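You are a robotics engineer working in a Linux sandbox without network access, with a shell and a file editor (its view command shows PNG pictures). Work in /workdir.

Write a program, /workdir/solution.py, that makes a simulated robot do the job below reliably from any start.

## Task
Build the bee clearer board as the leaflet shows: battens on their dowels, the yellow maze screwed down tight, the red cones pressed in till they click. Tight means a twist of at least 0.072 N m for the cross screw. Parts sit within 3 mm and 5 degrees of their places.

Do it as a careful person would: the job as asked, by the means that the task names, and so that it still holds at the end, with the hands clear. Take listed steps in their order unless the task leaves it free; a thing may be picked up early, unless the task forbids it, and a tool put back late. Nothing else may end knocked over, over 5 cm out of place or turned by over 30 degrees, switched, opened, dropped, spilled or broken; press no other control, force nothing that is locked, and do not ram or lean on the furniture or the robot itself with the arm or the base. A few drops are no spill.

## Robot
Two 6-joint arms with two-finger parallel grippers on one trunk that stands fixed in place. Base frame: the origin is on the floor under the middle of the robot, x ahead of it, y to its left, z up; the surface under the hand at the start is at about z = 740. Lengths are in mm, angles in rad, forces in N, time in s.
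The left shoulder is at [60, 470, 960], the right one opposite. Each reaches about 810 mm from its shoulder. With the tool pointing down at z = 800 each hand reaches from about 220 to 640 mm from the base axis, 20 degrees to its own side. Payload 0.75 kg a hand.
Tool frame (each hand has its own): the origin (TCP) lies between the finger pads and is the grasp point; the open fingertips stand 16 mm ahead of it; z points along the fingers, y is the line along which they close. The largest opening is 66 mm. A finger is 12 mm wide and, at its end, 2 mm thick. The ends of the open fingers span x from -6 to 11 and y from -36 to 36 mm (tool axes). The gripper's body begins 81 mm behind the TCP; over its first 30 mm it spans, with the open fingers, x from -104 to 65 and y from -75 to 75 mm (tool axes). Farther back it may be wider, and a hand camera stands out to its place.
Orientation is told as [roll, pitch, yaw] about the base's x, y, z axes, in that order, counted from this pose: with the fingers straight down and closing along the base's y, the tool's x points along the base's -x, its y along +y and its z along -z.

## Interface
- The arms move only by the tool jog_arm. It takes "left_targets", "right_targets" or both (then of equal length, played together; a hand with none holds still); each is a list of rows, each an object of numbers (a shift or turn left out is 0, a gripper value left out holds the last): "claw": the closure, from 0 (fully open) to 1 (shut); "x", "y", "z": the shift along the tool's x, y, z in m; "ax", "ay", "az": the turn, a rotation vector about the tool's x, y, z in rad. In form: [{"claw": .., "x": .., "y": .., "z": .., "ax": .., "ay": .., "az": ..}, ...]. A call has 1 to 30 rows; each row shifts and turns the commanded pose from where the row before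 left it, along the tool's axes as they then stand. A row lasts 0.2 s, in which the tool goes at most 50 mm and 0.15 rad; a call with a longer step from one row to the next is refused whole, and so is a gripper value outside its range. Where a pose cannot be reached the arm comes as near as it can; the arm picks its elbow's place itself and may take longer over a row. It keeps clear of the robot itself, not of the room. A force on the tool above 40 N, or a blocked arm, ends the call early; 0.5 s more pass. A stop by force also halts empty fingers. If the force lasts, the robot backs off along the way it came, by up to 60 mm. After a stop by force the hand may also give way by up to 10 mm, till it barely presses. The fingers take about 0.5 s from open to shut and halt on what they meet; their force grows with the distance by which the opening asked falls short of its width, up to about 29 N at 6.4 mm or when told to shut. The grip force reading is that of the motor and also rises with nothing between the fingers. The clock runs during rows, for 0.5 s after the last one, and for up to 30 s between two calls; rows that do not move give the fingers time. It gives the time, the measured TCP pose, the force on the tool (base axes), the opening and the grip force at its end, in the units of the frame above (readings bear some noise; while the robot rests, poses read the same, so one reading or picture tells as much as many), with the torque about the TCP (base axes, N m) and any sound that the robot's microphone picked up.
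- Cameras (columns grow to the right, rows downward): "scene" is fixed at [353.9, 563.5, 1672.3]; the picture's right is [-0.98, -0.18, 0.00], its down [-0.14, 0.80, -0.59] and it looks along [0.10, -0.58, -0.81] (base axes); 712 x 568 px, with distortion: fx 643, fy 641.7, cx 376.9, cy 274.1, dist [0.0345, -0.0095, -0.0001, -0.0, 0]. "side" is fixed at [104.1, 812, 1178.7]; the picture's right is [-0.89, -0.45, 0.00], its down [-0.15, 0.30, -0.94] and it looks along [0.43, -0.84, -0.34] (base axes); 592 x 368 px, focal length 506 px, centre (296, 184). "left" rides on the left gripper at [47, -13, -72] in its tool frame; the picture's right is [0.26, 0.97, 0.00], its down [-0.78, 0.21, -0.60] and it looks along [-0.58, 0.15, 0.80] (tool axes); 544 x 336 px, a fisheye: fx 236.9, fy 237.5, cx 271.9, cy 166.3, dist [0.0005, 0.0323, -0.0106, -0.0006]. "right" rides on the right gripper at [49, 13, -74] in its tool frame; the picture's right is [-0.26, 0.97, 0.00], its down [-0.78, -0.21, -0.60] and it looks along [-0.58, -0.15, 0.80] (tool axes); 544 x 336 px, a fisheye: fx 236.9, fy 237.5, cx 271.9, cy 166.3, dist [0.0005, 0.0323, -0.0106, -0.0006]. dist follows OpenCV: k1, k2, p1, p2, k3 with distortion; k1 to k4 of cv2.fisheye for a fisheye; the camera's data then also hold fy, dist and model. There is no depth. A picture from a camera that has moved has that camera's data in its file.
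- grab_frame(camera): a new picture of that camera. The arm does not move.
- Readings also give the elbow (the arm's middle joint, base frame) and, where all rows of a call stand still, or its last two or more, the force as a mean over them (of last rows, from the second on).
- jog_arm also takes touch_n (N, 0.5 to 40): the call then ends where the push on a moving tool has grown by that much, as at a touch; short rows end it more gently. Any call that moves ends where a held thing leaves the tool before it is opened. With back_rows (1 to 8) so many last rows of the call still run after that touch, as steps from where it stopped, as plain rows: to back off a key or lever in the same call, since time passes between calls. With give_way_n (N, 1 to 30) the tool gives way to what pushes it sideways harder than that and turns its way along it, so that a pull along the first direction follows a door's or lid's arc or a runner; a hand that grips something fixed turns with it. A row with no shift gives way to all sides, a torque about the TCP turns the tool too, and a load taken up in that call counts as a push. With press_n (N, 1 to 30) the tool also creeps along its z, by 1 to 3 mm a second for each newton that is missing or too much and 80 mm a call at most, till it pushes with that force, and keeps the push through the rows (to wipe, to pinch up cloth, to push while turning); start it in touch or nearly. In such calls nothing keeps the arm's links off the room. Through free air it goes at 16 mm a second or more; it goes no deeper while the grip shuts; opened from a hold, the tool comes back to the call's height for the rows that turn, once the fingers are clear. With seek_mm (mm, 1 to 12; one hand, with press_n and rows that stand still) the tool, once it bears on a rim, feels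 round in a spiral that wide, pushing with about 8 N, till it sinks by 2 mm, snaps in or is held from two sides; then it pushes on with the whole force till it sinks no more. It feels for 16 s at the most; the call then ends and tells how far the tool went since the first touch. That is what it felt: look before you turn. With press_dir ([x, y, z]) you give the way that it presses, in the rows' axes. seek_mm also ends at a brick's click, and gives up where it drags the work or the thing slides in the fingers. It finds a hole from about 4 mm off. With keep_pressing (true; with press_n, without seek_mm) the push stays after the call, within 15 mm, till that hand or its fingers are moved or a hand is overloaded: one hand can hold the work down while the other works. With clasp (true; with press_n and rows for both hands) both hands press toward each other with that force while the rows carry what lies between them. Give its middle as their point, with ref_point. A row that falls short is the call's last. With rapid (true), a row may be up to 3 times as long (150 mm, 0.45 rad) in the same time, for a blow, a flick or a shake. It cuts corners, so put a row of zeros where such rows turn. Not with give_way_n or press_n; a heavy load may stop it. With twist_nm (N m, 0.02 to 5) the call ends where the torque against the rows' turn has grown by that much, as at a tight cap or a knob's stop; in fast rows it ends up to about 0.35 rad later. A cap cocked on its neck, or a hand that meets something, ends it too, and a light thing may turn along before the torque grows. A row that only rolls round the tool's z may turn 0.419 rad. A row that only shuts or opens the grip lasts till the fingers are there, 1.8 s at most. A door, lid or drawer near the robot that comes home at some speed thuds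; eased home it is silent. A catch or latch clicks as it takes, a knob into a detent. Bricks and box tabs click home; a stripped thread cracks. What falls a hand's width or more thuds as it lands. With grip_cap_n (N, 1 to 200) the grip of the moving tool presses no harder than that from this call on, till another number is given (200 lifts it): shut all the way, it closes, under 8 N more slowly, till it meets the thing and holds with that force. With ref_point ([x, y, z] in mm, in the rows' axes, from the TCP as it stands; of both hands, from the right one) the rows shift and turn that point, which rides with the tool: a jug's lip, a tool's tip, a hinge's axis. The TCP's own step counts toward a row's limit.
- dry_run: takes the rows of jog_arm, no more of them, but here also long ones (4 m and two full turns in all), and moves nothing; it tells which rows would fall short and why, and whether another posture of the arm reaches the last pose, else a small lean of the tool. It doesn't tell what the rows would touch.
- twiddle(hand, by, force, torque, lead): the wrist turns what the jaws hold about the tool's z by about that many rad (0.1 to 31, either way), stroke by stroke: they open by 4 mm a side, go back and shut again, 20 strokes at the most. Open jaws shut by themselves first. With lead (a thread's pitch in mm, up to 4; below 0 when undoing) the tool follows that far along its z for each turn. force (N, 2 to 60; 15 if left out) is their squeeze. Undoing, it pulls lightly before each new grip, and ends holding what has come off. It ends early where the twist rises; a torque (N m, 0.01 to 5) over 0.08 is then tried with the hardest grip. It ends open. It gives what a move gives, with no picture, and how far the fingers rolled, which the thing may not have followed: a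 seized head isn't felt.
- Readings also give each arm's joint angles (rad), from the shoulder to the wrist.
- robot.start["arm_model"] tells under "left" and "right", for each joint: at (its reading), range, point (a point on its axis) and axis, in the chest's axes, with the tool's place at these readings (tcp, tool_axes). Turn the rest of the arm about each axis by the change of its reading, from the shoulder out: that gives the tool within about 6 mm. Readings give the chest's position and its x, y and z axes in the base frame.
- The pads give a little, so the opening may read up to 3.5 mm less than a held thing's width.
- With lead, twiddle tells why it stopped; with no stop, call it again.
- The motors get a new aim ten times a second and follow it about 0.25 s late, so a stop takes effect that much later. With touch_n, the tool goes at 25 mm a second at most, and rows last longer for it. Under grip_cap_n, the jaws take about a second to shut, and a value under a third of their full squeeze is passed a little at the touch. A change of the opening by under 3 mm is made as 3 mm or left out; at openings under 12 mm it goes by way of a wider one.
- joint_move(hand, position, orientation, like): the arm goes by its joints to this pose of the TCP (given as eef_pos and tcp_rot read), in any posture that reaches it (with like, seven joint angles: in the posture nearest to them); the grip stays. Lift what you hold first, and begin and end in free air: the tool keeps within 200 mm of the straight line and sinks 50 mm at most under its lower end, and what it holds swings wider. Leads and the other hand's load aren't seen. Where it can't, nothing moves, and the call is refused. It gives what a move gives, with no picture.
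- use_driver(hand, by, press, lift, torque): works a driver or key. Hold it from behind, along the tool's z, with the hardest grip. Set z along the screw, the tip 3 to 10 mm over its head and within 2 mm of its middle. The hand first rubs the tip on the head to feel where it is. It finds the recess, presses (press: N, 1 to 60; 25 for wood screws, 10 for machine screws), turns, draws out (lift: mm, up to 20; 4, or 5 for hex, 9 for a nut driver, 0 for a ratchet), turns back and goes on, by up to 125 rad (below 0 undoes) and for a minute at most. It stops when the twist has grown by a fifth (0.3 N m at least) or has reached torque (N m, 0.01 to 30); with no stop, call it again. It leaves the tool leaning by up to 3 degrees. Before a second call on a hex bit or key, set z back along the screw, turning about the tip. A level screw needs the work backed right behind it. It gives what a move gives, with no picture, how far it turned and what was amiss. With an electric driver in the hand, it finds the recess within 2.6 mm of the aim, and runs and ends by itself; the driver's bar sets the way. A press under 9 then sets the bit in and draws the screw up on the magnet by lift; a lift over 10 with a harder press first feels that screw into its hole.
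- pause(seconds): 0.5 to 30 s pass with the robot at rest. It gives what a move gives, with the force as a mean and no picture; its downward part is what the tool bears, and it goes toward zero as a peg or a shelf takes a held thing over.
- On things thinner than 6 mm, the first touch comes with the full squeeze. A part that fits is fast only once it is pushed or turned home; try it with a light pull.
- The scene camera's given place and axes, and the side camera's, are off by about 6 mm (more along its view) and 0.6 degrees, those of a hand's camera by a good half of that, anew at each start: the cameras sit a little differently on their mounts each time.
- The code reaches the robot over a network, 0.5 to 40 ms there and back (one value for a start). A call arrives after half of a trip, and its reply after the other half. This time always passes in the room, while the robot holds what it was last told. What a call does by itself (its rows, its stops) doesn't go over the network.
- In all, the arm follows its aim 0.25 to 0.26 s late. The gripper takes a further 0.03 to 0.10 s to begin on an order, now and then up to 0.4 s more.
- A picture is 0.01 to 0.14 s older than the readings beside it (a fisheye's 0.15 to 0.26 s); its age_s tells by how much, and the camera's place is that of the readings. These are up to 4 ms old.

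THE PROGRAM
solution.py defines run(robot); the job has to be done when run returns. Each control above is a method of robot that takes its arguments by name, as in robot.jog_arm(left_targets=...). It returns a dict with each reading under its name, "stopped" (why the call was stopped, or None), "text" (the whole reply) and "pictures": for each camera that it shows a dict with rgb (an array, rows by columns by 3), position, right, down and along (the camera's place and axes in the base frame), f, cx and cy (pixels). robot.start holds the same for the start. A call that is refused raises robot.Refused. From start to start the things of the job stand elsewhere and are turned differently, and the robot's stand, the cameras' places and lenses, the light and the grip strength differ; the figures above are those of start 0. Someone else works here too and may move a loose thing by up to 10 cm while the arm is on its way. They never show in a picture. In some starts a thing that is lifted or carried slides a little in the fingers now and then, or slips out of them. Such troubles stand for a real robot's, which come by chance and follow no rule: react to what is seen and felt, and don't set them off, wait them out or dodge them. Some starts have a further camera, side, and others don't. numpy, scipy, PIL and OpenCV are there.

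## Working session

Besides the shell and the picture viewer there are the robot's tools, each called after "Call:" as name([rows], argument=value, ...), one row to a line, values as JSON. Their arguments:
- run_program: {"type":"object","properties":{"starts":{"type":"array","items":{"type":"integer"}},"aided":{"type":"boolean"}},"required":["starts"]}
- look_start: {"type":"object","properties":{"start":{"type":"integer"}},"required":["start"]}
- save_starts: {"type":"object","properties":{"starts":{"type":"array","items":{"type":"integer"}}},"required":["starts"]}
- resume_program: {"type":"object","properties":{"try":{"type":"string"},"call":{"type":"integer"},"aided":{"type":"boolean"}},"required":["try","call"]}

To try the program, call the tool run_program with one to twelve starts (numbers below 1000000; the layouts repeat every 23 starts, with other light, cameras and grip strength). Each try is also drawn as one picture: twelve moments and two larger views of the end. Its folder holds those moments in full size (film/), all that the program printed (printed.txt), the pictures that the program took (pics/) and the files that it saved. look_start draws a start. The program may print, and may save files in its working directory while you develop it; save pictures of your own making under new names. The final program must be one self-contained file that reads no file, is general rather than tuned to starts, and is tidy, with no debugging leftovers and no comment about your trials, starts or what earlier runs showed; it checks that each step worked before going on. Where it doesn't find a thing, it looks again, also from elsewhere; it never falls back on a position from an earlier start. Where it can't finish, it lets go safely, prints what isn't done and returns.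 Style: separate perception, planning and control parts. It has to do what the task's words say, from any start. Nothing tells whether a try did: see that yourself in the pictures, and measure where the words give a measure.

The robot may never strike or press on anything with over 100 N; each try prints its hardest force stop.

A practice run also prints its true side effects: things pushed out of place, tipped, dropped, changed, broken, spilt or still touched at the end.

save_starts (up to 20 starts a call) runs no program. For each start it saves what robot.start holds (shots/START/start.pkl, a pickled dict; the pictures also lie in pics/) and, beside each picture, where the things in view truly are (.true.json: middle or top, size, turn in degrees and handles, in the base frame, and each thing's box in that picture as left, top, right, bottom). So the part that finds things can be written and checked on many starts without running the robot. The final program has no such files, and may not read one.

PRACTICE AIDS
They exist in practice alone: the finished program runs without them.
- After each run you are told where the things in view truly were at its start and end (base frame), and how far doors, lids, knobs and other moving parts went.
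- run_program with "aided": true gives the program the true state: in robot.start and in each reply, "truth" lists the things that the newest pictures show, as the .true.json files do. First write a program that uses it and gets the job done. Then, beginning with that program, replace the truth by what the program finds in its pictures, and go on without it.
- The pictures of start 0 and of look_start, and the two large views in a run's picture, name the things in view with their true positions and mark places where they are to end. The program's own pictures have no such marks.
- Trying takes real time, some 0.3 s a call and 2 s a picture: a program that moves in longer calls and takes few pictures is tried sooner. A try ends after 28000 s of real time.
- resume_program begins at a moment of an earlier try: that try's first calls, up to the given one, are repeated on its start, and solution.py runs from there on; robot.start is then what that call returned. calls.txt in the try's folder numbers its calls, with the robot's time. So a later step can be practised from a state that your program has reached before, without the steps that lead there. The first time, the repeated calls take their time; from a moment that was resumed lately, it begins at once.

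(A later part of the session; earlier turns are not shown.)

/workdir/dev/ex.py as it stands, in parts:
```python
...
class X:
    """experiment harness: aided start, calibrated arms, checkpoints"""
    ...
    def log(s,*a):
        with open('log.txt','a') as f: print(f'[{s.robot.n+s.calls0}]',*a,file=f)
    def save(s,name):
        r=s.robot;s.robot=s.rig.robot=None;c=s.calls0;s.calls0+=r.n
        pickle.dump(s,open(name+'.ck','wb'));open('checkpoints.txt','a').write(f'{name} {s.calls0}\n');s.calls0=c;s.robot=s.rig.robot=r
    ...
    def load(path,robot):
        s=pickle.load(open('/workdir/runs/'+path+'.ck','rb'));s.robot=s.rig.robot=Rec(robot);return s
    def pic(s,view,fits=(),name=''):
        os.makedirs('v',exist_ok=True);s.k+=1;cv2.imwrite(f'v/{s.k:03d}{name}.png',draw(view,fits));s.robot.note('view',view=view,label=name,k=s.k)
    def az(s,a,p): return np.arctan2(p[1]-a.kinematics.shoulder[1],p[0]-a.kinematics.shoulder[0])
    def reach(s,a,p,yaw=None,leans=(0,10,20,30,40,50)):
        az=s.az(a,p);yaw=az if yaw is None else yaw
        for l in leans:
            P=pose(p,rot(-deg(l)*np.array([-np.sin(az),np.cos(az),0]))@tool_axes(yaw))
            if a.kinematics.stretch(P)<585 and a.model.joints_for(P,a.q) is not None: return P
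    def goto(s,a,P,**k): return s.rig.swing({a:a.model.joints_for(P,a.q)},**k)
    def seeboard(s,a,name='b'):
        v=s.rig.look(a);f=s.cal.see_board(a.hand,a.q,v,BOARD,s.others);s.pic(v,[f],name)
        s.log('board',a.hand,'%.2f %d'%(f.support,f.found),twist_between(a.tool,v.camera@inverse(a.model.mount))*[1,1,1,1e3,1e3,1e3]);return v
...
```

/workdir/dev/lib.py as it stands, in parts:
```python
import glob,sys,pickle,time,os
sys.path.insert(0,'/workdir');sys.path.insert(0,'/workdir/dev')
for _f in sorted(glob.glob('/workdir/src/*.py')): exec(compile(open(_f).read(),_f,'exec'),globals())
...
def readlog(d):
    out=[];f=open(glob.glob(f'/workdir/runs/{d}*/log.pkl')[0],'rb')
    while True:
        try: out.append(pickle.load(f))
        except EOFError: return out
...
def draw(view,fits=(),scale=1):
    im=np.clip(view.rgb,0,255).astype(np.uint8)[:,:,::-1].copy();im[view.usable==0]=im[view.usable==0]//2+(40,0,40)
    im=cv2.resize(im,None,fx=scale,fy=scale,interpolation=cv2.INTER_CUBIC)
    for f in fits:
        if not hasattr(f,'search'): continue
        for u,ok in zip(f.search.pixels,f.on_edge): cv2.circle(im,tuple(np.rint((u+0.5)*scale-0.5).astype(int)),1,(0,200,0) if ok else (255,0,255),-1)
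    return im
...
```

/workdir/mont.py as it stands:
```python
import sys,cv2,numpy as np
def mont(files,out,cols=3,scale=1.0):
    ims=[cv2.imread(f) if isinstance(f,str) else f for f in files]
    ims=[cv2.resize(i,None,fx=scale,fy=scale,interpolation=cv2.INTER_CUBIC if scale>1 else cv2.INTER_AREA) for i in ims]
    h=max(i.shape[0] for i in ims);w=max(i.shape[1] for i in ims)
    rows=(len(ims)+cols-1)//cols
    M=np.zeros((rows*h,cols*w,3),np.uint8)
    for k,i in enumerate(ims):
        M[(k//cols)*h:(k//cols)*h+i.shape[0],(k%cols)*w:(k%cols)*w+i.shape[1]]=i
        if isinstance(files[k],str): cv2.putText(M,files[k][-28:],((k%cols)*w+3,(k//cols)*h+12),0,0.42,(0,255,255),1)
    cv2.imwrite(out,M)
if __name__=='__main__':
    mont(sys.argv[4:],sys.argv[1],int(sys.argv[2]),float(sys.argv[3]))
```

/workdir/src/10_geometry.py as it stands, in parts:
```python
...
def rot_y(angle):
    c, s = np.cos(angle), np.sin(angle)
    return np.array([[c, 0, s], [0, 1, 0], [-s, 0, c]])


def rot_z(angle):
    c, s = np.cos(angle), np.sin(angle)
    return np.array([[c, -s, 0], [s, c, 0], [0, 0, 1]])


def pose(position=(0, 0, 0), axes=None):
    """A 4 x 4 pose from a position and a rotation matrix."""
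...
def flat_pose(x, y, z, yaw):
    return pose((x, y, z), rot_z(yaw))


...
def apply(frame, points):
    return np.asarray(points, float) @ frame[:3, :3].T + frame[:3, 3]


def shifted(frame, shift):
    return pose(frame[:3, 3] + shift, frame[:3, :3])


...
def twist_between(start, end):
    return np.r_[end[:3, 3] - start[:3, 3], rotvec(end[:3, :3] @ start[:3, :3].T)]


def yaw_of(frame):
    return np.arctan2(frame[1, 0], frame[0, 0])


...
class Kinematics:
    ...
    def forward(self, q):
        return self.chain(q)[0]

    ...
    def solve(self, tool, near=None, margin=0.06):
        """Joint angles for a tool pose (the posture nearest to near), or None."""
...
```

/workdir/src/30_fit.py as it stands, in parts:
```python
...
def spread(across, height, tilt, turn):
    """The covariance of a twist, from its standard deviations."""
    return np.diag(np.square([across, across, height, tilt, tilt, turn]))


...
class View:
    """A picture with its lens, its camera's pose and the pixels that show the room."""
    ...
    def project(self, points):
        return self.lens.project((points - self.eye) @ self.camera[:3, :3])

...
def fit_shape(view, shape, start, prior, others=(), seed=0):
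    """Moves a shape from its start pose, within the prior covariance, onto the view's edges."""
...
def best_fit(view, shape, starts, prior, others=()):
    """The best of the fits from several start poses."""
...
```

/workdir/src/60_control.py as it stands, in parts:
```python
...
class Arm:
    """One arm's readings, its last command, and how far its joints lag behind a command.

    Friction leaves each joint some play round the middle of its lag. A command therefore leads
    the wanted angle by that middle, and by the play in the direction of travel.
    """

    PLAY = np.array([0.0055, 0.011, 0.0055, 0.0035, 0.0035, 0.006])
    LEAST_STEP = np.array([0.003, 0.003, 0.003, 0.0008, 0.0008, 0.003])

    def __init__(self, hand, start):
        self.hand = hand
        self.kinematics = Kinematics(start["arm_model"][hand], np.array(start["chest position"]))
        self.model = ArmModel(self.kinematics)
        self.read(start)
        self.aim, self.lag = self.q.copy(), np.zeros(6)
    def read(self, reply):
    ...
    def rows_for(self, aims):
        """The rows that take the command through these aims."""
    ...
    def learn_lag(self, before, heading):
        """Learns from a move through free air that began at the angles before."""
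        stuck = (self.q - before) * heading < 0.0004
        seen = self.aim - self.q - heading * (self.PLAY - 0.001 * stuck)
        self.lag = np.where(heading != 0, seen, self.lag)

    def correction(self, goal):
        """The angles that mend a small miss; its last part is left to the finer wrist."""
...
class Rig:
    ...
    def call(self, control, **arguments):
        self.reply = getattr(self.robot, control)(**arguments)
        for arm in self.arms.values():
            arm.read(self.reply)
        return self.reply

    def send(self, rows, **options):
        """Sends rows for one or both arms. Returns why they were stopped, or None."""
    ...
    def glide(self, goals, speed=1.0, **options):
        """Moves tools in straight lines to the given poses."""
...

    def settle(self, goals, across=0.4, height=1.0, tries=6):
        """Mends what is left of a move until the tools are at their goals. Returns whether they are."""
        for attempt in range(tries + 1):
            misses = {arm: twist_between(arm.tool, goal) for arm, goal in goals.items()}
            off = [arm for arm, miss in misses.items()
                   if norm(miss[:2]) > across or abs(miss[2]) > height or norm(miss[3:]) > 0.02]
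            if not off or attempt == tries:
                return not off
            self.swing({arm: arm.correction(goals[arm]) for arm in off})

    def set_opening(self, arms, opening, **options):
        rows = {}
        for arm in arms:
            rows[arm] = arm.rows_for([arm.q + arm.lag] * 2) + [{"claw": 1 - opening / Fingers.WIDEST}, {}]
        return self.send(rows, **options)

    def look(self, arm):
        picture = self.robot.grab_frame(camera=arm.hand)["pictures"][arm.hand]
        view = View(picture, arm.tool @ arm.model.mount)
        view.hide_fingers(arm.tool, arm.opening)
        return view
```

```bash
cd /workdir && cat > dev/j1.py <<'EOF'
from lib import *
def jointlog(run):
    L=readlog(run);st=L[0][2];A={h:Arm(h,st) for h in HANDS};cmd={h:A[h].kinematics.forward(A[h].q) for h in HANDS};out=[];t=0
    for n,k,r in L[1:]:
        if n!='jog_arm': continue
        for h in HANDS:
            a=A[h];q0=a.q;aims=[a.aim];a.read(r)
            for row in k.get(h+'_targets',[]):
                cmd[h]=cmd[h]@pose(1000*np.array([row.get(c,0) for c in 'xyz']),rot([row.get(c,0) for c in('ax','ay','az')]))
                aims.append(a.kinematics.solve(cmd[h],aims[-1],-1))
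            a.aim=aims[-1];out.append(dict(h=h,q0=q0,q=a.q,aims=np.array(aims),dt=r['time_s']-t))
        t=r['time_s']
    return out
if __name__=='__main__':
    J=[j for j in jointlog(sys.argv[1]) if len(j['aims'])>1]
    np.set_printoptions(precision=1,formatter={'float':lambda v:'%5.1f'%v})
    for j in J[16:62]:
        if np.abs(j['q']-j['q0']).max()>0.1: print('-- lag',(j['aims'][-1]-j['q'])*1e3,np.sign(j['q']-j['q0']).astype(int));continue
        print('daim',(j['aims'][-1]-j['aims'][0])*1e3,'dq',(j['q']-j['q0'])*1e3,'lag',(j['aims'][-1]-j['q'])*1e3)
EOF
cd dev && python j1.py 006_start0
```

```text
-- lag [  5.2   7.4  -5.5  -8.1  -2.7   9.2] [ 1  1 -1 -1 -1  1]
daim [-14.8 -27.0   5.5  14.0   3.5  -6.0] dq [ -0.5   0.0  -2.2   4.3   8.7   2.2] lag [ -9.1 -19.6   2.2   1.6  -7.9   1.0]
daim [ -3.8  -7.2   7.6   3.9  -6.3  -7.3] dq [ -7.9  -9.5   2.3  12.1 -11.0  -9.2] lag [ -5.0 -17.3   7.5  -6.6  -3.2   2.9]
daim [ 14.9  26.4  -5.5 -14.8   9.2  17.4] dq [  1.6   1.5   0.4 -10.8   2.0  11.2] lag [  8.2   7.6   1.6 -10.5   4.0   9.0]
daim [ -5.5 -11.0   0.4  15.9   1.6 -23.3] dq [  0.1  -0.0   0.4   5.4   5.4  -5.9] lag [  2.6  -3.3   1.6  -0.0   0.2  -8.5]
daim [  0.1  -0.0   0.4   3.2 -11.5  -5.3] dq [  0.9   0.3  -0.3   6.6 -10.5  -7.0] lag [  1.8  -3.7   2.4  -3.4  -0.7  -6.8]
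daim [  0.9   0.3  -0.3 -12.6  13.4  15.9] dq [ -0.0  -0.3   0.5 -11.3  12.3   6.2] lag [  2.7  -3.0   1.6  -4.7   0.4   2.9]
daim [  7.0  31.1  13.4   9.3 -41.9   0.9] dq [  3.3  23.5   5.7   7.8 -38.3   0.1] lag [  6.4   4.6   9.3  -3.2  -3.2   3.7]
-- lag [  6.2   2.0  -3.6   2.5  -2.0 -10.9] [ 1  1 -1 -1  1 -1]
daim [ -5.5 -11.0   5.5  19.0 -17.7  -3.1] dq [ -0.0  -0.1  -0.3  15.6 -16.2  -9.5] lag [  0.8  -8.9   2.2   6.0  -3.6  -4.5]
daim [ -0.0  -0.1  -0.3 -10.3  12.9  18.2] dq [  0.2  -0.1   0.1  -4.4  11.8   7.4] lag [  0.5  -8.9   1.8   0.1  -2.5   6.3]
daim [  0.2  -0.1   0.1   3.5 -13.0  -6.0] dq [ -0.1  -0.0  -1.9   4.1 -14.1   1.2] lag [  0.8  -9.0   3.8  -0.5  -1.3  -0.9]
daim [ -0.1  -0.0  -1.9  -3.1  18.2   1.2] dq [  0.0  -0.1  -0.3  -4.6  13.8   0.8] lag [  0.7  -9.0   2.2   1.0   3.0  -0.6]
daim [  0.0  -0.1  -0.3   7.7  -9.1   0.8] dq [ -0.0   0.0  -3.8   8.4   2.2  -0.4] lag [  0.7  -9.0   5.6   0.3  -8.3   0.7]
daim [ -0.0   0.0  -3.8 -14.6   7.8  -0.4] dq [ -0.0   0.1   0.6 -14.3  -1.4  -0.2] lag [  0.7  -9.2   1.3  -0.0   1.0   0.5]
daim [ -0.2  24.4  17.5  14.9 -31.6  -9.1] dq [ -0.1  12.3   8.6  13.8 -28.5  -4.1] lag [  0.7   3.0  10.2   1.0  -2.0  -4.6]
-- lag [  6.5 -19.8   6.5   2.1  -1.1   7.5] [ 1 -1  1 -1 -1  1]
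daim [ -5.5  11.0 -16.0  15.6   9.6  -6.0] dq [ -0.1  -0.4  -7.0   9.1  11.7   1.1] lag [  1.1  -8.4  -2.5   8.6  -3.2   0.4]
daim [ -0.1  -0.4   5.5  -3.5 -12.5   1.1] dq [ -0.1   0.0  -2.8   5.9  -5.1  -0.9] lag [  1.1  -8.8   5.8  -0.8 -10.7   2.5]
daim [ -0.1   0.0   8.0  -3.5  -4.7  -0.9] dq [ -0.1   0.3   1.0  -5.9  -7.5  -2.3] lag [  1.1  -9.1  12.9   1.6  -7.8   3.8]
daim [ -0.1   0.3   4.0   3.5  10.4  -2.3] dq [  0.4  -0.1   4.4   2.8   5.3   0.0] lag [  0.6  -8.7  12.4   2.2  -2.8   1.5]
daim [  0.4  -0.1  -5.5  -3.7  -9.7   0.0] dq [  0.2   0.0  -0.2   0.0  -4.5   0.0] lag [  0.8  -8.8   7.1  -1.5  -8.0   1.5]
daim [  0.2   0.0  -0.2  -4.5   9.0   0.0] dq [ -0.4  -0.2   0.1  -5.3  -0.6  -0.0] lag [  1.4  -8.6   6.8  -0.7   1.6   1.5]
daim [  0.1  27.0  14.3   8.3 -29.0   8.2] dq [  0.4  14.0  15.9   4.9 -27.7   0.2] lag [  1.1   4.4   5.2   2.7   0.3   9.5]
-- lag [ -3.9 -24.0  11.3  -2.5  -7.6  -4.3] [-1 -1  1 -1  1 -1]
daim [  5.5  -6.2   5.6  10.4 -21.3  -4.3] dq [  0.4  -9.8  10.1   6.5 -24.2  -4.9] lag [  1.2 -20.4   6.7   1.4  -4.7  -3.8]
daim [  0.4  25.2 -14.8 -10.9  15.8   6.0] dq [ -0.2   3.3  -6.8  -0.8  15.4   0.5] lag [  1.8   1.5  -1.3  -8.8  -4.3   1.8]
daim [ -0.2 -11.0   5.5  -2.8  -8.6   0.5] dq [ -0.0   0.1  -0.0  -9.0  -8.4   4.0] lag [  1.6  -9.6   4.3  -2.6  -4.5  -1.8]
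daim [ -0.0   0.1  -0.0  13.1  13.8  -5.3] dq [  0.3  -0.1  -0.2  10.7   7.9  -5.8] lag [  1.3  -9.4   4.4  -0.2   1.4  -1.3]
daim [  0.3  -0.1  -0.2 -12.5  -3.5  15.2] dq [  0.4   0.2   0.3  -9.4   0.1  12.5] lag [  1.2  -9.7   3.9  -3.3  -2.3   1.4]
daim [  0.4   0.2   0.3   9.9  -4.9 -20.4] dq [ -0.4   0.0  -0.2   7.0  -6.8 -14.0] lag [  2.0  -9.5   4.5  -0.3  -0.4  -4.9]
daim [ -0.2  28.1  15.8 -10.1 -23.9  16.9] dq [ -0.1  14.9  10.2   0.0 -22.6   2.3] lag [  1.9   3.7  10.0 -10.4  -1.7   9.7]
-- lag [  4.0  -1.1   2.5  -2.4  -6.1 -10.7] [ 1  1 -1 -1  1 -1]
daim [-14.0 -26.6  14.1  15.7 -18.0  -8.1] dq [ -1.7  -1.1   4.1   9.3 -17.0 -10.5] lag [ -8.3 -26.6  12.5   4.1  -7.1  -8.2]
daim [  5.5  -4.0  -5.5 -10.8  11.7  17.3] dq [  0.1  -3.1   0.6  -6.4  14.6   5.5] lag [ -2.9 -27.5   6.4  -0.3  -9.9   3.5]
daim [  0.1  11.0   0.6   9.3 -18.5  -6.0] dq [ -0.1   0.5  -1.2   8.2 -15.9   0.6] lag [ -2.7 -17.0   8.2   0.9 -12.5  -3.0]
daim [ -0.1   0.5  -1.2 -12.8  12.9   0.6] dq [  0.3  -0.2  -0.2  -6.5   6.9  -5.1] lag [ -3.0 -16.3   7.3  -5.4  -6.5   2.6]
daim [ -6.8  26.8  12.3  11.6 -30.8   2.1] dq [ -2.1   8.8  10.2   6.5 -30.3   0.1] lag [ -7.8   1.8   9.4  -0.3  -6.9   4.7]
-- lag [ -7.8 -13.1  -0.3  -4.3   4.4  -6.0] [-1 -1  1 -1 -1 -1]
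daim [  5.5  29.0 -20.4  10.1  17.9   6.0] dq [ -0.1   8.5 -12.6   7.1  22.7  -3.9] lag [ -2.2   7.4  -8.0  -1.3  -0.5   3.9]
daim [ -0.1 -11.0   5.5 -10.8 -13.7   5.9] dq [ -0.1   0.4  -1.0  -4.4  -5.7   4.3] lag [ -2.2  -4.0  -1.5  -7.7  -8.4   5.6]
daim [  0.2  30.9  15.9   3.9 -34.3  -6.1] dq [  0.2  24.0   3.1  -1.0 -34.4   0.2] lag [ -2.2   2.9  11.3  -2.8  -8.4  -0.7]
-- lag [ 12.7 -22.9  -2.7  -1.4   2.6   9.4] [ 1 -1  1 -1  1  1]
-- lag [ -9.7 -19.9   2.0   2.2  -1.1   2.4] [-1 -1  1 -1  1  1]
-- lag [ -7.8  10.9 -15.4  14.1   0.1 -10.8] [-1  1 -1  1 -1 -1]
daim [ 24.3 -11.0  -5.2   1.3   3.5  25.0] dq [ 13.9   0.8 -14.6  -0.4   4.9  15.4] lag [  2.6  -0.9  -6.0  15.7  -1.3  -1.2]
```

```bash
cd /workdir && cat > solution.py <<'EOF'
import sys;sys.path.insert(0,'/workdir/dev')
from ex import *
def run(robot):
    x=X(robot);rig=x.rig;a=x.R
    np.set_printoptions(precision=1,formatter={'float':lambda v:'%5.1f'%v})
    P=x.reach(a,np.array((480,-300,880.)));x.goto(a,P)
    rig.send({a:a.rows_for([a.q+a.lag])});q0=a.q;a0=a.aim.copy()
    def rep(n): x.log(n,'aim',(a.aim-a0)*1e3,'q',(a.q-q0)*1e3,'p',twist_between(a.kinematics.forward(q0),a.kinematics.forward(a.q))[:3])
    for i in range(5): rig.send({a:[{}]});rep('zero1')
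    for i in range(3): rig.send({a:[{}]*10});rep('zero10')
    for i in range(3): rig.call('pause',seconds=2);rep('pause')
    for i in range(5): rig.send({a:[{'z':1e-6}]});rep('tiny')
    for s in (1,-1,-1,1):
        for i in range(6): rig.send({a:a.rows_for([a.aim+np.array([0,0,0,0,s*0.002,0])])});rep('q5')
    for s in (1,-1,-1,1):
        for i in range(5): rig.send({a:a.rows_for([a.aim+np.array([s*0.0025,0,0,0,0,0])])});rep('q1')
EOF
```

```text
(no output)
```

Call:
run_program(starts=[0], aided=true)

```text
start 0: the program ran to its end; ended at 58 s after 62 calls; force stops 0; side effects: none; picture: runs/007_start0/film.png
truly, at the start (base frame, mm): clearer board middle [553.0, -135.0, 753.0], turned -91.0 degrees; long batten middle [347.0, -143.0, 749.0], turned -86.0 degrees; short batten middle [579.0, 189.0, 749.0], turned -12.0 degrees; long batten middle [403.0, -122.0, 749.0], turned -91.0 degrees; short batten middle [654.0, 297.0, 749.0], turned -173.0 degrees; escape maze middle [557.0, -446.0, 745.0], turned -1.0 degrees; escape cone middle [334.0, 197.0, 752.0], turned 156.0 degrees; escape cone middle [451.0, 293.0, 752.0], turned 133.0 degrees; escape cone middle [408.0, -451.0, 752.0], turned -42.0 degrees; escape cone middle [350.0, -530.0, 752.0], turned -74.0 degrees; stubby screwdriver middle [524.0, -548.0, 756.0], turned 31.0 degrees
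truly, at the end (base frame, mm): clearer board middle [553.0, -135.0, 753.0], turned -91.0 degrees; long batten middle [347.0, -143.0, 749.0], turned -86.0 degrees; short batten middle [579.0, 189.0, 749.0], turned -12.0 degrees; long batten middle [403.0, -122.0, 749.0], turned -91.0 degrees; short batten middle [654.0, 297.0, 749.0], turned -173.0 degrees; escape maze middle [557.0, -446.0, 745.0], turned -1.0 degrees; escape cone middle [334.0, 197.0, 752.0], turned 156.0 degrees; escape cone middle [451.0, 293.0, 752.0], turned 133.0 degrees; escape cone middle [408.0, -451.0, 752.0], turned -42.0 degrees; escape cone middle [350.0, -530.0, 752.0], turned -74.0 degrees; stubby screwdriver middle [524.0, -548.0, 756.0], turned 31.0 degrees; leaflet middle [831.0, -39.0, 873.0], turned -95.0 degrees
```

```bash
cd /workdir && cat runs/007_start0/log.txt
```

```text
[3] zero1 aim [  0.0   0.0   0.0   0.0   0.0   0.0] q [  0.0   0.0   0.0   0.0   0.0   0.0] p [  0.0   0.0   0.0]
[4] zero1 aim [  0.0   0.0   0.0   0.0   0.0   0.0] q [ -0.0  -0.1  -0.1  -0.0   0.0  -0.0] p [  0.0  -0.0   0.1]
[5] zero1 aim [  0.0   0.0   0.0   0.0   0.0   0.0] q [ -0.2  -0.1  -0.1  -0.1   0.1  -0.1] p [  0.1  -0.1   0.1]
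[6] zero1 aim [  0.0   0.0   0.0   0.0   0.0   0.0] q [ -0.2  -0.2  -0.1  -0.1   0.1  -0.1] p [  0.1  -0.1   0.1]
[7] zero1 aim [  0.0   0.0   0.0   0.0   0.0   0.0] q [ -0.2  -0.2  -0.2  -0.1   0.1  -0.1] p [  0.1  -0.1   0.1]
[8] zero10 aim [  0.0   0.0   0.0   0.0   0.0   0.0] q [ -0.3   0.3  -1.4   0.3   0.6  -0.2] p [  0.3   0.0   0.2]
[9] zero10 aim [  0.0   0.0   0.0   0.0   0.0   0.0] q [ -0.4  -0.1  -2.0   0.5   0.9   0.2] p [  0.5   0.1   0.6]
[10] zero10 aim [  0.0   0.0   0.0   0.0   0.0   0.0] q [ -0.2  -0.1  -2.0   0.7   0.9   1.3] p [  0.4   0.2   0.6]
[11] pause aim [  0.0   0.0   0.0   0.0   0.0   0.0] q [ -0.2  -1.0  -1.0   0.7  -0.2   1.3] p [  0.4   0.2   0.7]
[12] pause aim [  0.0   0.0   0.0   0.0   0.0   0.0] q [ -0.4  -1.9  -0.4   1.0  -0.1   2.1] p [  0.3   0.1   1.0]
[13] pause aim [  0.0   0.0   0.0   0.0   0.0   0.0] q [ -0.4  -2.0  -0.4   1.0   0.0   2.1] p [  0.3   0.1   1.0]
[14] tiny aim [  0.0   0.0   0.0   0.0   0.0   0.0] q [ -0.4  -2.0  -0.4   1.0   0.0   2.1] p [  0.3   0.1   1.0]
[15] tiny aim [  0.0   0.0   0.0   0.0   0.0   0.0] q [ -0.4  -2.0  -0.4   1.0   0.0   2.1] p [  0.3   0.1   1.0]
[16] tiny aim [  0.0   0.0   0.0   0.0   0.0   0.0] q [ -0.4  -2.0  -0.4   1.0   0.0   2.1] p [  0.3   0.1   1.0]
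[17] tiny aim [  0.0   0.0   0.0   0.0   0.0   0.0] q [ -0.4  -2.2  -0.5   1.0   0.1   2.1] p [  0.3   0.1   1.1]
[18] tiny aim [  0.0   0.0   0.0   0.0   0.0   0.0] q [ -0.4  -2.2  -0.5   1.0   0.1   2.1] p [  0.3   0.1   1.1]
[19] q5 aim [  0.0   0.0   0.0   0.0   2.0   0.0] q [ -0.4  -2.2  -0.5   1.0   0.1   2.1] p [  0.3   0.1   1.1]
[20] q5 aim [  0.0   0.0   0.0   0.0   4.0   0.0] q [ -0.4  -2.2  -0.5   1.0   0.1   2.1] p [  0.3   0.1   1.1]
[21] q5 aim [  0.0   0.0   0.0   0.0   6.0   0.0] q [ -0.5  -1.9   0.1   4.8   3.8   1.3] p [ -0.8   0.4   0.8]
[22] q5 aim [  0.0   0.0   0.0   0.0   8.0   0.0] q [ -0.9  -2.0  -0.3   5.1   5.0   0.0] p [ -0.9   0.2   1.0]
[23] q5 aim [  0.0   0.0   0.0   0.0  10.0   0.0] q [ -0.9  -2.0  -0.3   5.1   5.0   0.0] p [ -0.9   0.2   1.0]
[24] q5 aim [  0.0   0.0   0.0   0.0  12.0   0.0] q [ -0.9  -2.0  -0.3   5.1   5.0   0.0] p [ -0.9   0.2   1.0]
[25] q5 aim [  0.0   0.0   0.0   0.0  10.0   0.0] q [ -0.9  -2.0  -0.1   5.0   5.0  -0.0] p [ -0.9   0.2   1.0]
[26] q5 aim [  0.0   0.0   0.0   0.0   8.0   0.0] q [ -0.9  -1.9  -0.1   5.0   5.0  -0.0] p [ -0.9   0.2   0.9]
[27] q5 aim [  0.0   0.0   0.0   0.0   6.0   0.0] q [ -0.9  -2.0   0.0   5.0   5.0   0.0] p [ -1.0   0.2   0.9]
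[28] q5 aim [  0.0   0.0   0.0   0.0   4.0   0.0] q [ -0.9  -2.0   0.3   5.0   5.8  -0.0] p [ -1.2   0.1   0.8]
[29] q5 aim [  0.0   0.0   0.0   0.0   2.0   0.0] q [ -1.0  -1.9   0.2   5.0   5.8  -0.0] p [ -1.2   0.0   0.8]
[30] q5 aim [  0.0   0.0   0.0   0.0   0.0   0.0] q [ -1.1  -2.2   0.1   4.5  -3.4   0.0] p [  0.6   0.6   1.0]
[31] q5 aim [  0.0   0.0   0.0   0.0  -2.0   0.0] q [ -1.5  -2.1   0.5   5.2  -4.7   0.6] p [  0.8   0.6   0.8]
[32] q5 aim [  0.0   0.0   0.0   0.0  -4.0   0.0] q [ -1.5  -2.1   0.5   5.2  -4.7   0.6] p [  0.8   0.6   0.8]
[33] q5 aim [  0.0   0.0   0.0   0.0  -6.0   0.0] q [ -1.5  -2.1   0.5   5.2  -4.7   0.6] p [  0.8   0.6   0.8]
[34] q5 aim [  0.0   0.0   0.0   0.0  -8.0   0.0] q [ -1.8  -2.3   0.5   5.3  -4.6   0.5] p [  0.8   0.5   0.9]
[35] q5 aim [  0.0   0.0   0.0   0.0 -10.0   0.0] q [ -1.9  -2.3   0.2   5.2  -3.4   0.5] p [  0.7   0.4   1.0]
[36] q5 aim [  0.0   0.0   0.0   0.0 -12.0   0.0] q [ -2.1  -2.5  -0.1   5.2 -13.7   0.4] p [  2.8   1.1   1.2]
[37] q5 aim [  0.0   0.0   0.0   0.0 -10.0   0.0] q [ -2.0  -2.4   0.0   5.2 -13.7   0.4] p [  2.7   1.1   1.1]
[38] q5 aim [  0.0   0.0   0.0   0.0  -8.0   0.0] q [ -1.7  -2.3   0.0   3.0  -6.0   0.0] p [  1.4   0.3   1.0]
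[39] q5 aim [  0.0   0.0   0.0   0.0  -6.0   0.0] q [ -1.8  -2.2  -0.1   3.0  -6.0  -0.0] p [  1.4   0.3   1.0]
[40] q5 aim [  0.0   0.0   0.0   0.0  -4.0   0.0] q [ -1.8  -2.2  -0.1   3.0  -6.0  -0.0] p [  1.4   0.3   1.0]
[41] q5 aim [  0.0   0.0   0.0   0.0  -2.0   0.0] q [ -1.9  -2.6  -0.1   2.9  -6.6  -0.1] p [  1.6   0.3   1.2]
[42] q5 aim [  0.0   0.0   0.0   0.0   0.0   0.0] q [ -1.9  -2.6  -0.2   2.9  -6.6  -0.1] p [  1.6   0.3   1.2]
[43] q1 aim [  2.5   0.0   0.0   0.0   0.0   0.0] q [ -1.9  -2.3   0.1   2.9  -8.8  -0.1] p [  1.9   0.4   1.0]
[44] q1 aim [  5.0   0.0   0.0   0.0   0.0   0.0] q [ -1.8  -2.1   1.7   2.9  -9.7   2.0] p [  1.5   0.3   0.5]
[45] q1 aim [  7.5   0.0   0.0   0.0   0.0   0.0] q [ -2.0  -2.7   3.2   6.2  -8.1  -1.8] p [  0.7   0.5   0.3]
[46] q1 aim [ 10.0   0.0   0.0   0.0   0.0   0.0] q [ -1.9  -2.7   3.0   6.2  -5.5  -1.8] p [  0.2   0.4   0.4]
[47] q1 aim [ 12.5   0.0   0.0   0.0   0.0   0.0] q [  0.9  -2.8   2.7   6.1  -5.9  -1.8] p [ -0.1   1.6   0.5]
[48] q1 aim [ 10.0   0.0   0.0   0.0   0.0   0.0] q [  1.1  -2.6   2.8   6.2  -5.2  -1.8] p [ -0.3   1.6   0.4]
[49] q1 aim [  7.5   0.0   0.0   0.0   0.0   0.0] q [  1.1  -2.2   1.8   6.2  -4.6  -1.8] p [ -0.1   1.7   0.5]
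[50] q1 aim [  5.0   0.0   0.0   0.0   0.0   0.0] q [  0.9  -2.2   1.8   6.3  -4.6  -2.4] p [ -0.1   1.6   0.5]
[51] q1 aim [  2.5   0.0   0.0   0.0   0.0   0.0] q [  1.1  -2.2   2.0   1.7  -4.6  -2.3] p [  0.1   0.9   0.5]
[52] q1 aim [  0.0   0.0   0.0   0.0   0.0   0.0] q [  1.1  -2.3   2.0   1.7  -5.0  -2.3] p [  0.2   1.0   0.5]
[53] q1 aim [ -2.5   0.0   0.0   0.0   0.0   0.0] q [  0.1  -2.7   3.0   3.1  -6.1  -3.1] p [  0.2   0.7   0.4]
[54] q1 aim [ -5.0   0.0   0.0   0.0   0.0   0.0] q [ -2.6  -2.8   2.9   3.0  -6.1  -2.5] p [  0.7  -0.4   0.5]
[55] q1 aim [ -7.5   0.0   0.0   0.0   0.0   0.0] q [ -6.4  -2.6   3.1   5.2  -2.8  -4.3] p [  0.5  -1.9   0.3]
[56] q1 aim [-10.0   0.0   0.0   0.0   0.0   0.0] q [ -6.3  -2.0   1.9   2.9   1.3  -2.8] p [  0.2  -2.4   0.4]
[57] q1 aim [-12.5   0.0   0.0   0.0   0.0   0.0] q [ -7.8  -2.1   1.8   3.2   1.3  -2.6] p [  0.5  -3.0   0.5]
[58] q1 aim [-10.0   0.0   0.0   0.0   0.0   0.0] q [ -8.5  -2.3   1.5   3.1   2.0  -2.9] p [  0.6  -3.3   0.7]
[59] q1 aim [ -7.5   0.0   0.0   0.0   0.0   0.0] q [ -8.5  -2.4   1.4   3.1   2.1  -1.9] p [  0.6  -3.3   0.7]
[60] q1 aim [ -5.0   0.0   0.0   0.0   0.0   0.0] q [ -8.7  -2.4   1.4   5.1   2.1   0.1] p [  0.5  -3.1   0.7]
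[61] q1 aim [ -2.5   0.0   0.0   0.0   0.0   0.0] q [ -8.6  -2.5   1.3   5.2   2.2   0.1] p [  0.5  -3.0   0.8]
[62] q1 aim [  0.0   0.0   0.0   0.0   0.0   0.0] q [ -8.5  -2.4   1.1   5.2   2.1   0.1] p [  0.5  -2.9   0.8]
```

```bash
cd /workdir && python - <<'EOF'
import re
s=open('src/60_control.py').read()
s=s.replace("PLAY = np.array([0.0055, 0.011, 0.0055, 0.0035, 0.0035, 0.006])","PLAY = np.array([0.0055, 0.011, 0.0045, 0.002, 0.0015, 0.005])")
s=s.replace("""        stuck = (self.q - before) * heading < 0.0004
        seen = self.aim - self.q - heading * (self.PLAY - 0.001 * stuck)
        self.lag = np.where(heading != 0, seen, self.lag)
""","""        stuck = (self.q - before) * heading < 0.0004
        surprise = self.aim - self.q - heading * self.PLAY - self.lag
        trust = np.where(stuck | (np.abs(self.q - before).max() > 0.1), 0.8, 0.5)
        self.lag = self.lag + np.abs(heading) * trust * surprise
""")
s=s.replace("across=0.4, height=1.0, tries=6","across=0.7, height=1.2, tries=6")
open('src/60_control.py','w').write(s)
EOF
cat > solution.py <<'EOF'
import sys;sys.path.insert(0,'/workdir/dev')
from ex import *
def run(robot):
    x=X.load('006_start0/cal',robot);rig=x.rig;L,R=x.L,x.R
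    def shots(a,c,name,views):
        for dyaw,back,z in views:
            yaw=x.az(a,c)+dyaw;p=np.array([c[0],c[1],z])+back*np.array([np.cos(yaw),np.sin(yaw),0])
            P=x.reach(a,p,yaw)
            if P is None: continue
            x.goto(a,P);rig.send({a:[{}]});v=rig.look(a);x.pic(v,(),name)
    V=((0,10,800),(1.3,10,800),(-1.3,0,805),(0.6,-40,800))
    B=x.board.frame
    shots(R,np.array([408,-451]),'cone',V)
    shots(R,np.array([405,-370]),'long',V[:3])
    shots(R,np.array([557,-446]),'maze',((0,30,810),(1.4,10,815),(0,-30,800)))
    shots(R,np.array([668,-455]),'screw',((0,0,800),(1.4,0,800),(-1.4,0,800),(0,-30,800)))
    shots(R,apply(B,(-250,95,0)),'dowel',V[:2])
    shots(R,apply(B,(-56,0,0)),'peg',((0,10,790),(0.7,0,790)))
    shots(L,np.array([490,207]),'short',V[:3])
    shots(L,np.array([451,293]),'coneL',V[:2])
    G={}
    for a,s in ((L,1),(R,-1)):
        d=apply(B,(s*250,95,19));G[a]=x.reach(a,d,yaw_of(B)+(np.pi if s>0 else 0))
        x.goto(a,shifted(G[a],(0,0,45)));x.seeboard(a)
    rig.set_opening([L,R],20)
    for a,s in ((L,1),(R,-1)):
        d=apply(x.board.frame,(s*250,95,21));G[a]=pose(d,G[a][:3,:3])
    rig.glide({a:shifted(G[a],(0,0,18)) for a in G});x.log(rig.settle({a:shifted(G[a],(0,0,18)) for a in G}))
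    rig.glide(G);x.log([twist_between(a.tool,G[a]) for a in G])
    for a in G: x.pic(rig.look(a),(),'atdowel')
    rig.set_opening([L,R],0);x.log(L.opening,R.opening,rig.reply['left_gripper_force'])
    x.save('ondowels')
    G2={a:shifted(G[a],(-70,0,0)) for a in G}
    x.log(rig.glide(G2,speed=0.3,free=False),[twist_between(a.tool,G2[a]) for a in G],L.force,R.force)
    for a in G: x.pic(rig.look(a),(),'dragged')
    rig.set_opening([L,R],20);rig.glide({a:shifted(a.tool,(0,0,60)) for a in G})
EOF
```

```text
(no output)
```

Call:
resume_program(try="006_start0", call=26, aided=true)

```text
start 0: the program ran to its end; ended at 181 s after 90 calls; force stops 0; side effects: none; picture: runs/008_start0/film.png
truly, at the start (base frame, mm): clearer board middle [553.0, -135.0, 753.0], turned -91.0 degrees; long batten middle [347.0, -143.0, 749.0], turned -86.0 degrees; short batten middle [579.0, 189.0, 749.0], turned -12.0 degrees; long batten middle [403.0, -122.0, 749.0], turned -91.0 degrees; short batten middle [654.0, 297.0, 749.0], turned -173.0 degrees; escape maze middle [557.0, -446.0, 745.0], turned -1.0 degrees; escape cone middle [334.0, 197.0, 752.0], turned 156.0 degrees; escape cone middle [451.0, 293.0, 752.0], turned 133.0 degrees; escape cone middle [408.0, -451.0, 752.0], turned -42.0 degrees; escape cone middle [350.0, -530.0, 752.0], turned -74.0 degrees; stubby screwdriver middle [524.0, -548.0, 756.0], turned 31.0 degrees
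truly, at the end (base frame, mm): clearer board middle [485.0, -135.0, 753.0], turned -91.0 degrees; long batten middle [338.0, -143.0, 749.0], turned -88.0 degrees; short batten middle [579.0, 189.0, 749.0], turned -12.0 degrees; long batten middle [368.0, -121.0, 749.0], turned -91.0 degrees; short batten middle [654.0, 297.0, 749.0], turned -173.0 degrees; escape maze middle [557.0, -446.0, 745.0], turned -1.0 degrees; escape cone middle [334.0, 197.0, 752.0], turned 156.0 degrees; escape cone middle [451.0, 293.0, 752.0], turned 133.0 degrees; escape cone middle [408.0, -451.0, 752.0], turned -42.0 degrees; escape cone middle [350.0, -530.0, 752.0], turned -74.0 degrees; cross screw middle [667.0, -458.0, 754.0], turned -90.0 degrees; stubby screwdriver middle [524.0, -548.0, 756.0], turned 31.0 degrees; scrap tray middle [545.0, 450.0, 751.0], turned -90.0 degrees
```

```bash
cd /workdir && cat runs/008_start0/log.txt; python - <<'EOF'
import glob,cv2
from mont import mont
fs=sorted(glob.glob('runs/008_start0/v/*.png'));print(len(fs))
ims=[]
for f in fs[:24]:
    im=cv2.imread(f)[0:250,110:430].copy();cv2.putText(im,f.split('/')[-1],(3,245),0,0.45,(0,255,255),1);ims.append(im)
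mont(ims,'v/a.png',6,1)
EOF
```

```text
[97] board left 0.98 191 [ 0.04 -0.07 -0.2  -0.2   0.26  0.17]
[99] board right 0.96 191 [-0.02  0.01  0.02 -0.52  0.01  0.67]
[107] True
[108] [array([-0.42,  0.16,  0.74, -0.  ,  0.  ,  0.  ]), array([ 0.39, -1.51, -1.26, -0.  ,  0.  , -0.01])]
[111] 5.5 5.5 29.1
[112] None [array([-1.36,  0.26,  0.37,  0.  ,  0.  , -0.  ]), array([-2.06, -1.04, -1.61, -0.  ,  0.01, -0.  ])] [ 5.5 -4.4 -2.8] [ 4.1  0.7 -0.3]
29
```

View /workdir/v/a.png

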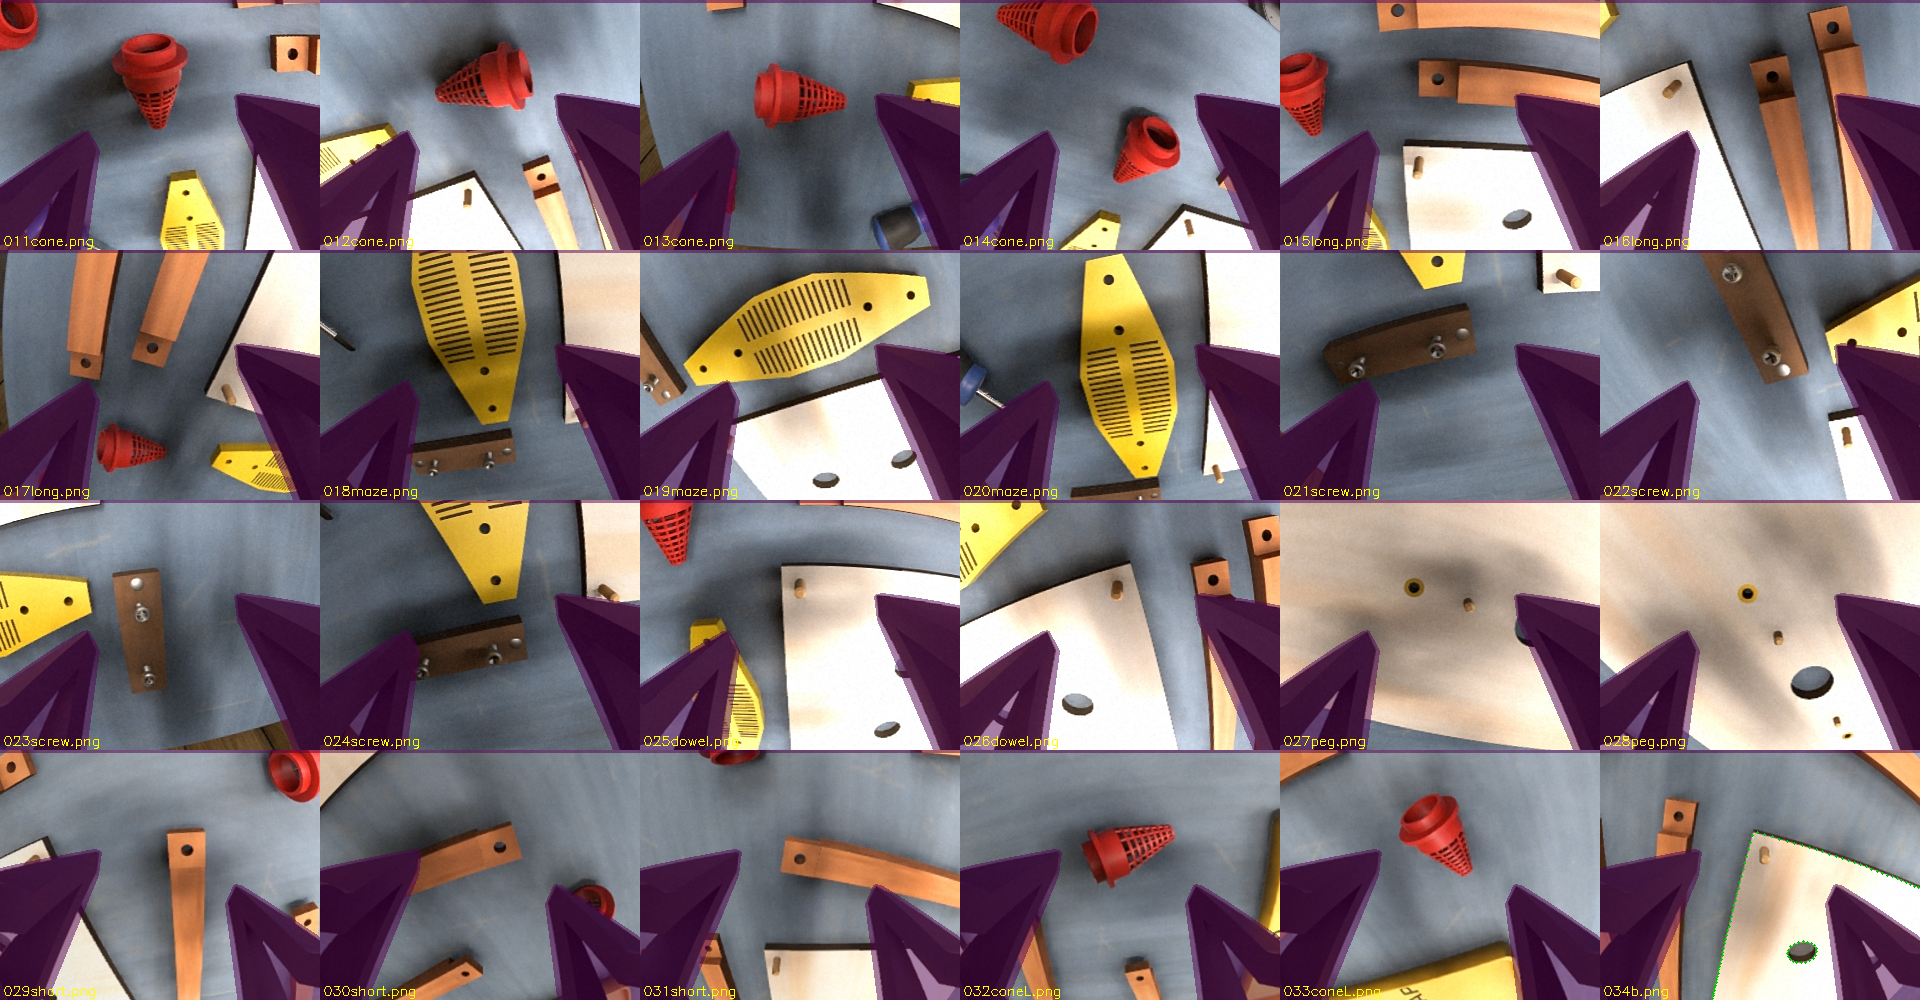

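```bash
cd /workdir && cat > dev/s1.py <<'EOF'
from ex import *
def views(run): return {k['k']:k['view'] for n,k,r in readlog(run) if n=='note:view'}
def orth(v,F,xr,yr,res,grid=10,gain=1):
    Xs,Ys=np.meshgrid(np.arange(xr[0],xr[1],res),np.arange(yr[1],yr[0],-res))
    uv=v.project(apply(F,np.stack([Xs,Ys,0*Xs],-1))).astype(np.float32)
    im=np.clip(cv2.remap(v.rgb,uv[...,0],uv[...,1],cv2.INTER_CUBIC)*gain,0,255).astype(np.uint8)[:,:,::-1].copy()
    for gx in np.arange(np.ceil(xr[0]/grid)*grid,xr[1],grid):
        for gy in np.arange(np.ceil(yr[0]/grid)*grid,yr[1],grid):
            cv2.drawMarker(im,(int(round((gx-xr[0])/res)),int(round((yr[1]-gy)/res))),(255,255,0) if gx or gy else (0,0,255),cv2.MARKER_CROSS,5)
    return im
def zoom(v,p,half,scale,fits=(),gain=1):
    u=np.rint(v.project(np.array(p,float))).astype(int);g=View.__new__(View);g.__dict__.update(v.__dict__);g.usable=np.ones_like(v.usable);g.rgb=v.rgb*gain
    im=cv2.copyMakeBorder(draw(g,fits,scale),*[half*scale]*4,cv2.BORDER_CONSTANT);return im[max(u[1],0)*scale:(u[1]+2*half)*scale,max(u[0],0)*scale:(u[0]+2*half)*scale]
def lying_cone(x,y,yaw,tilt=107):
    A=rot_z(deg(yaw))@rot_y(deg(tilt));return pose(np.array([x,y,752])-A[:,2]*18,A)
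if __name__=='__main__':
    V=views('008_start0');ims=[]
    for k in (18,19,20):
        f=best_fit(V[k],MAZE,[flat_pose(557,-446,740,deg(-1))]*3,spread(4,1,0.005,0.04));print(k,f.support,f.frame[:3,3],np.degrees(yaw_of(f.frame)))
        ims.append(orth(V[k],f.frame@pose((0,0,10)),(-90,90),(-35,35),0.2))
    mont(ims[1:],'v/a.png',1,1)
    ims=[]
    for k,c in ((11,(408,-451)),(12,(408,-451)),(13,(408,-451)),(32,(451,293))):
        fs=[fit_shape(V[k],CONE,lying_cone(*c,a),spread(4,1.5,0.03,0.25)) for a in range(0,360,30)];f=max(fs,key=lambda f:f.found*f.support)
        print(k,f.support,apply(f.frame,(0,0,18)),np.degrees(np.arccos(f.frame[2,2])),np.degrees(np.arctan2(f.frame[1,2],f.frame[0,2])))
        ims.append(zoom(V[k],apply(f.frame,(0,0,14)),58,4,[f]))
    mont(ims,'v/b.png',4,1)
EOF
export OMP_NUM_THREADS=1; python dev/s1.py
```

```text
18 0.9038461538461539 [ 557.   -446.05  739.39] -1.623575955824024
19 0.7964071856287425 [ 557.09 -445.49  738.63] -1.3358182360447857
20 0.917549812812272 [ 557.5  -446.7   738.31] -1.2983244032089196
11 0.754349056347623 [ 407.81 -451.3   751.28] 106.65729161851836 -6.659894322226384
12 0.7041746380446082 [ 407.23 -451.83  752.62] 105.36999474303373 -9.96899661509068
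13 0.7957532181565432 [ 407.05 -450.89  752.2 ] 105.3490000362233 -3.865644784300509
32 0.7524959777744503 [453.88 291.69 751.34] 106.00124879542997 97.94041897328779
```

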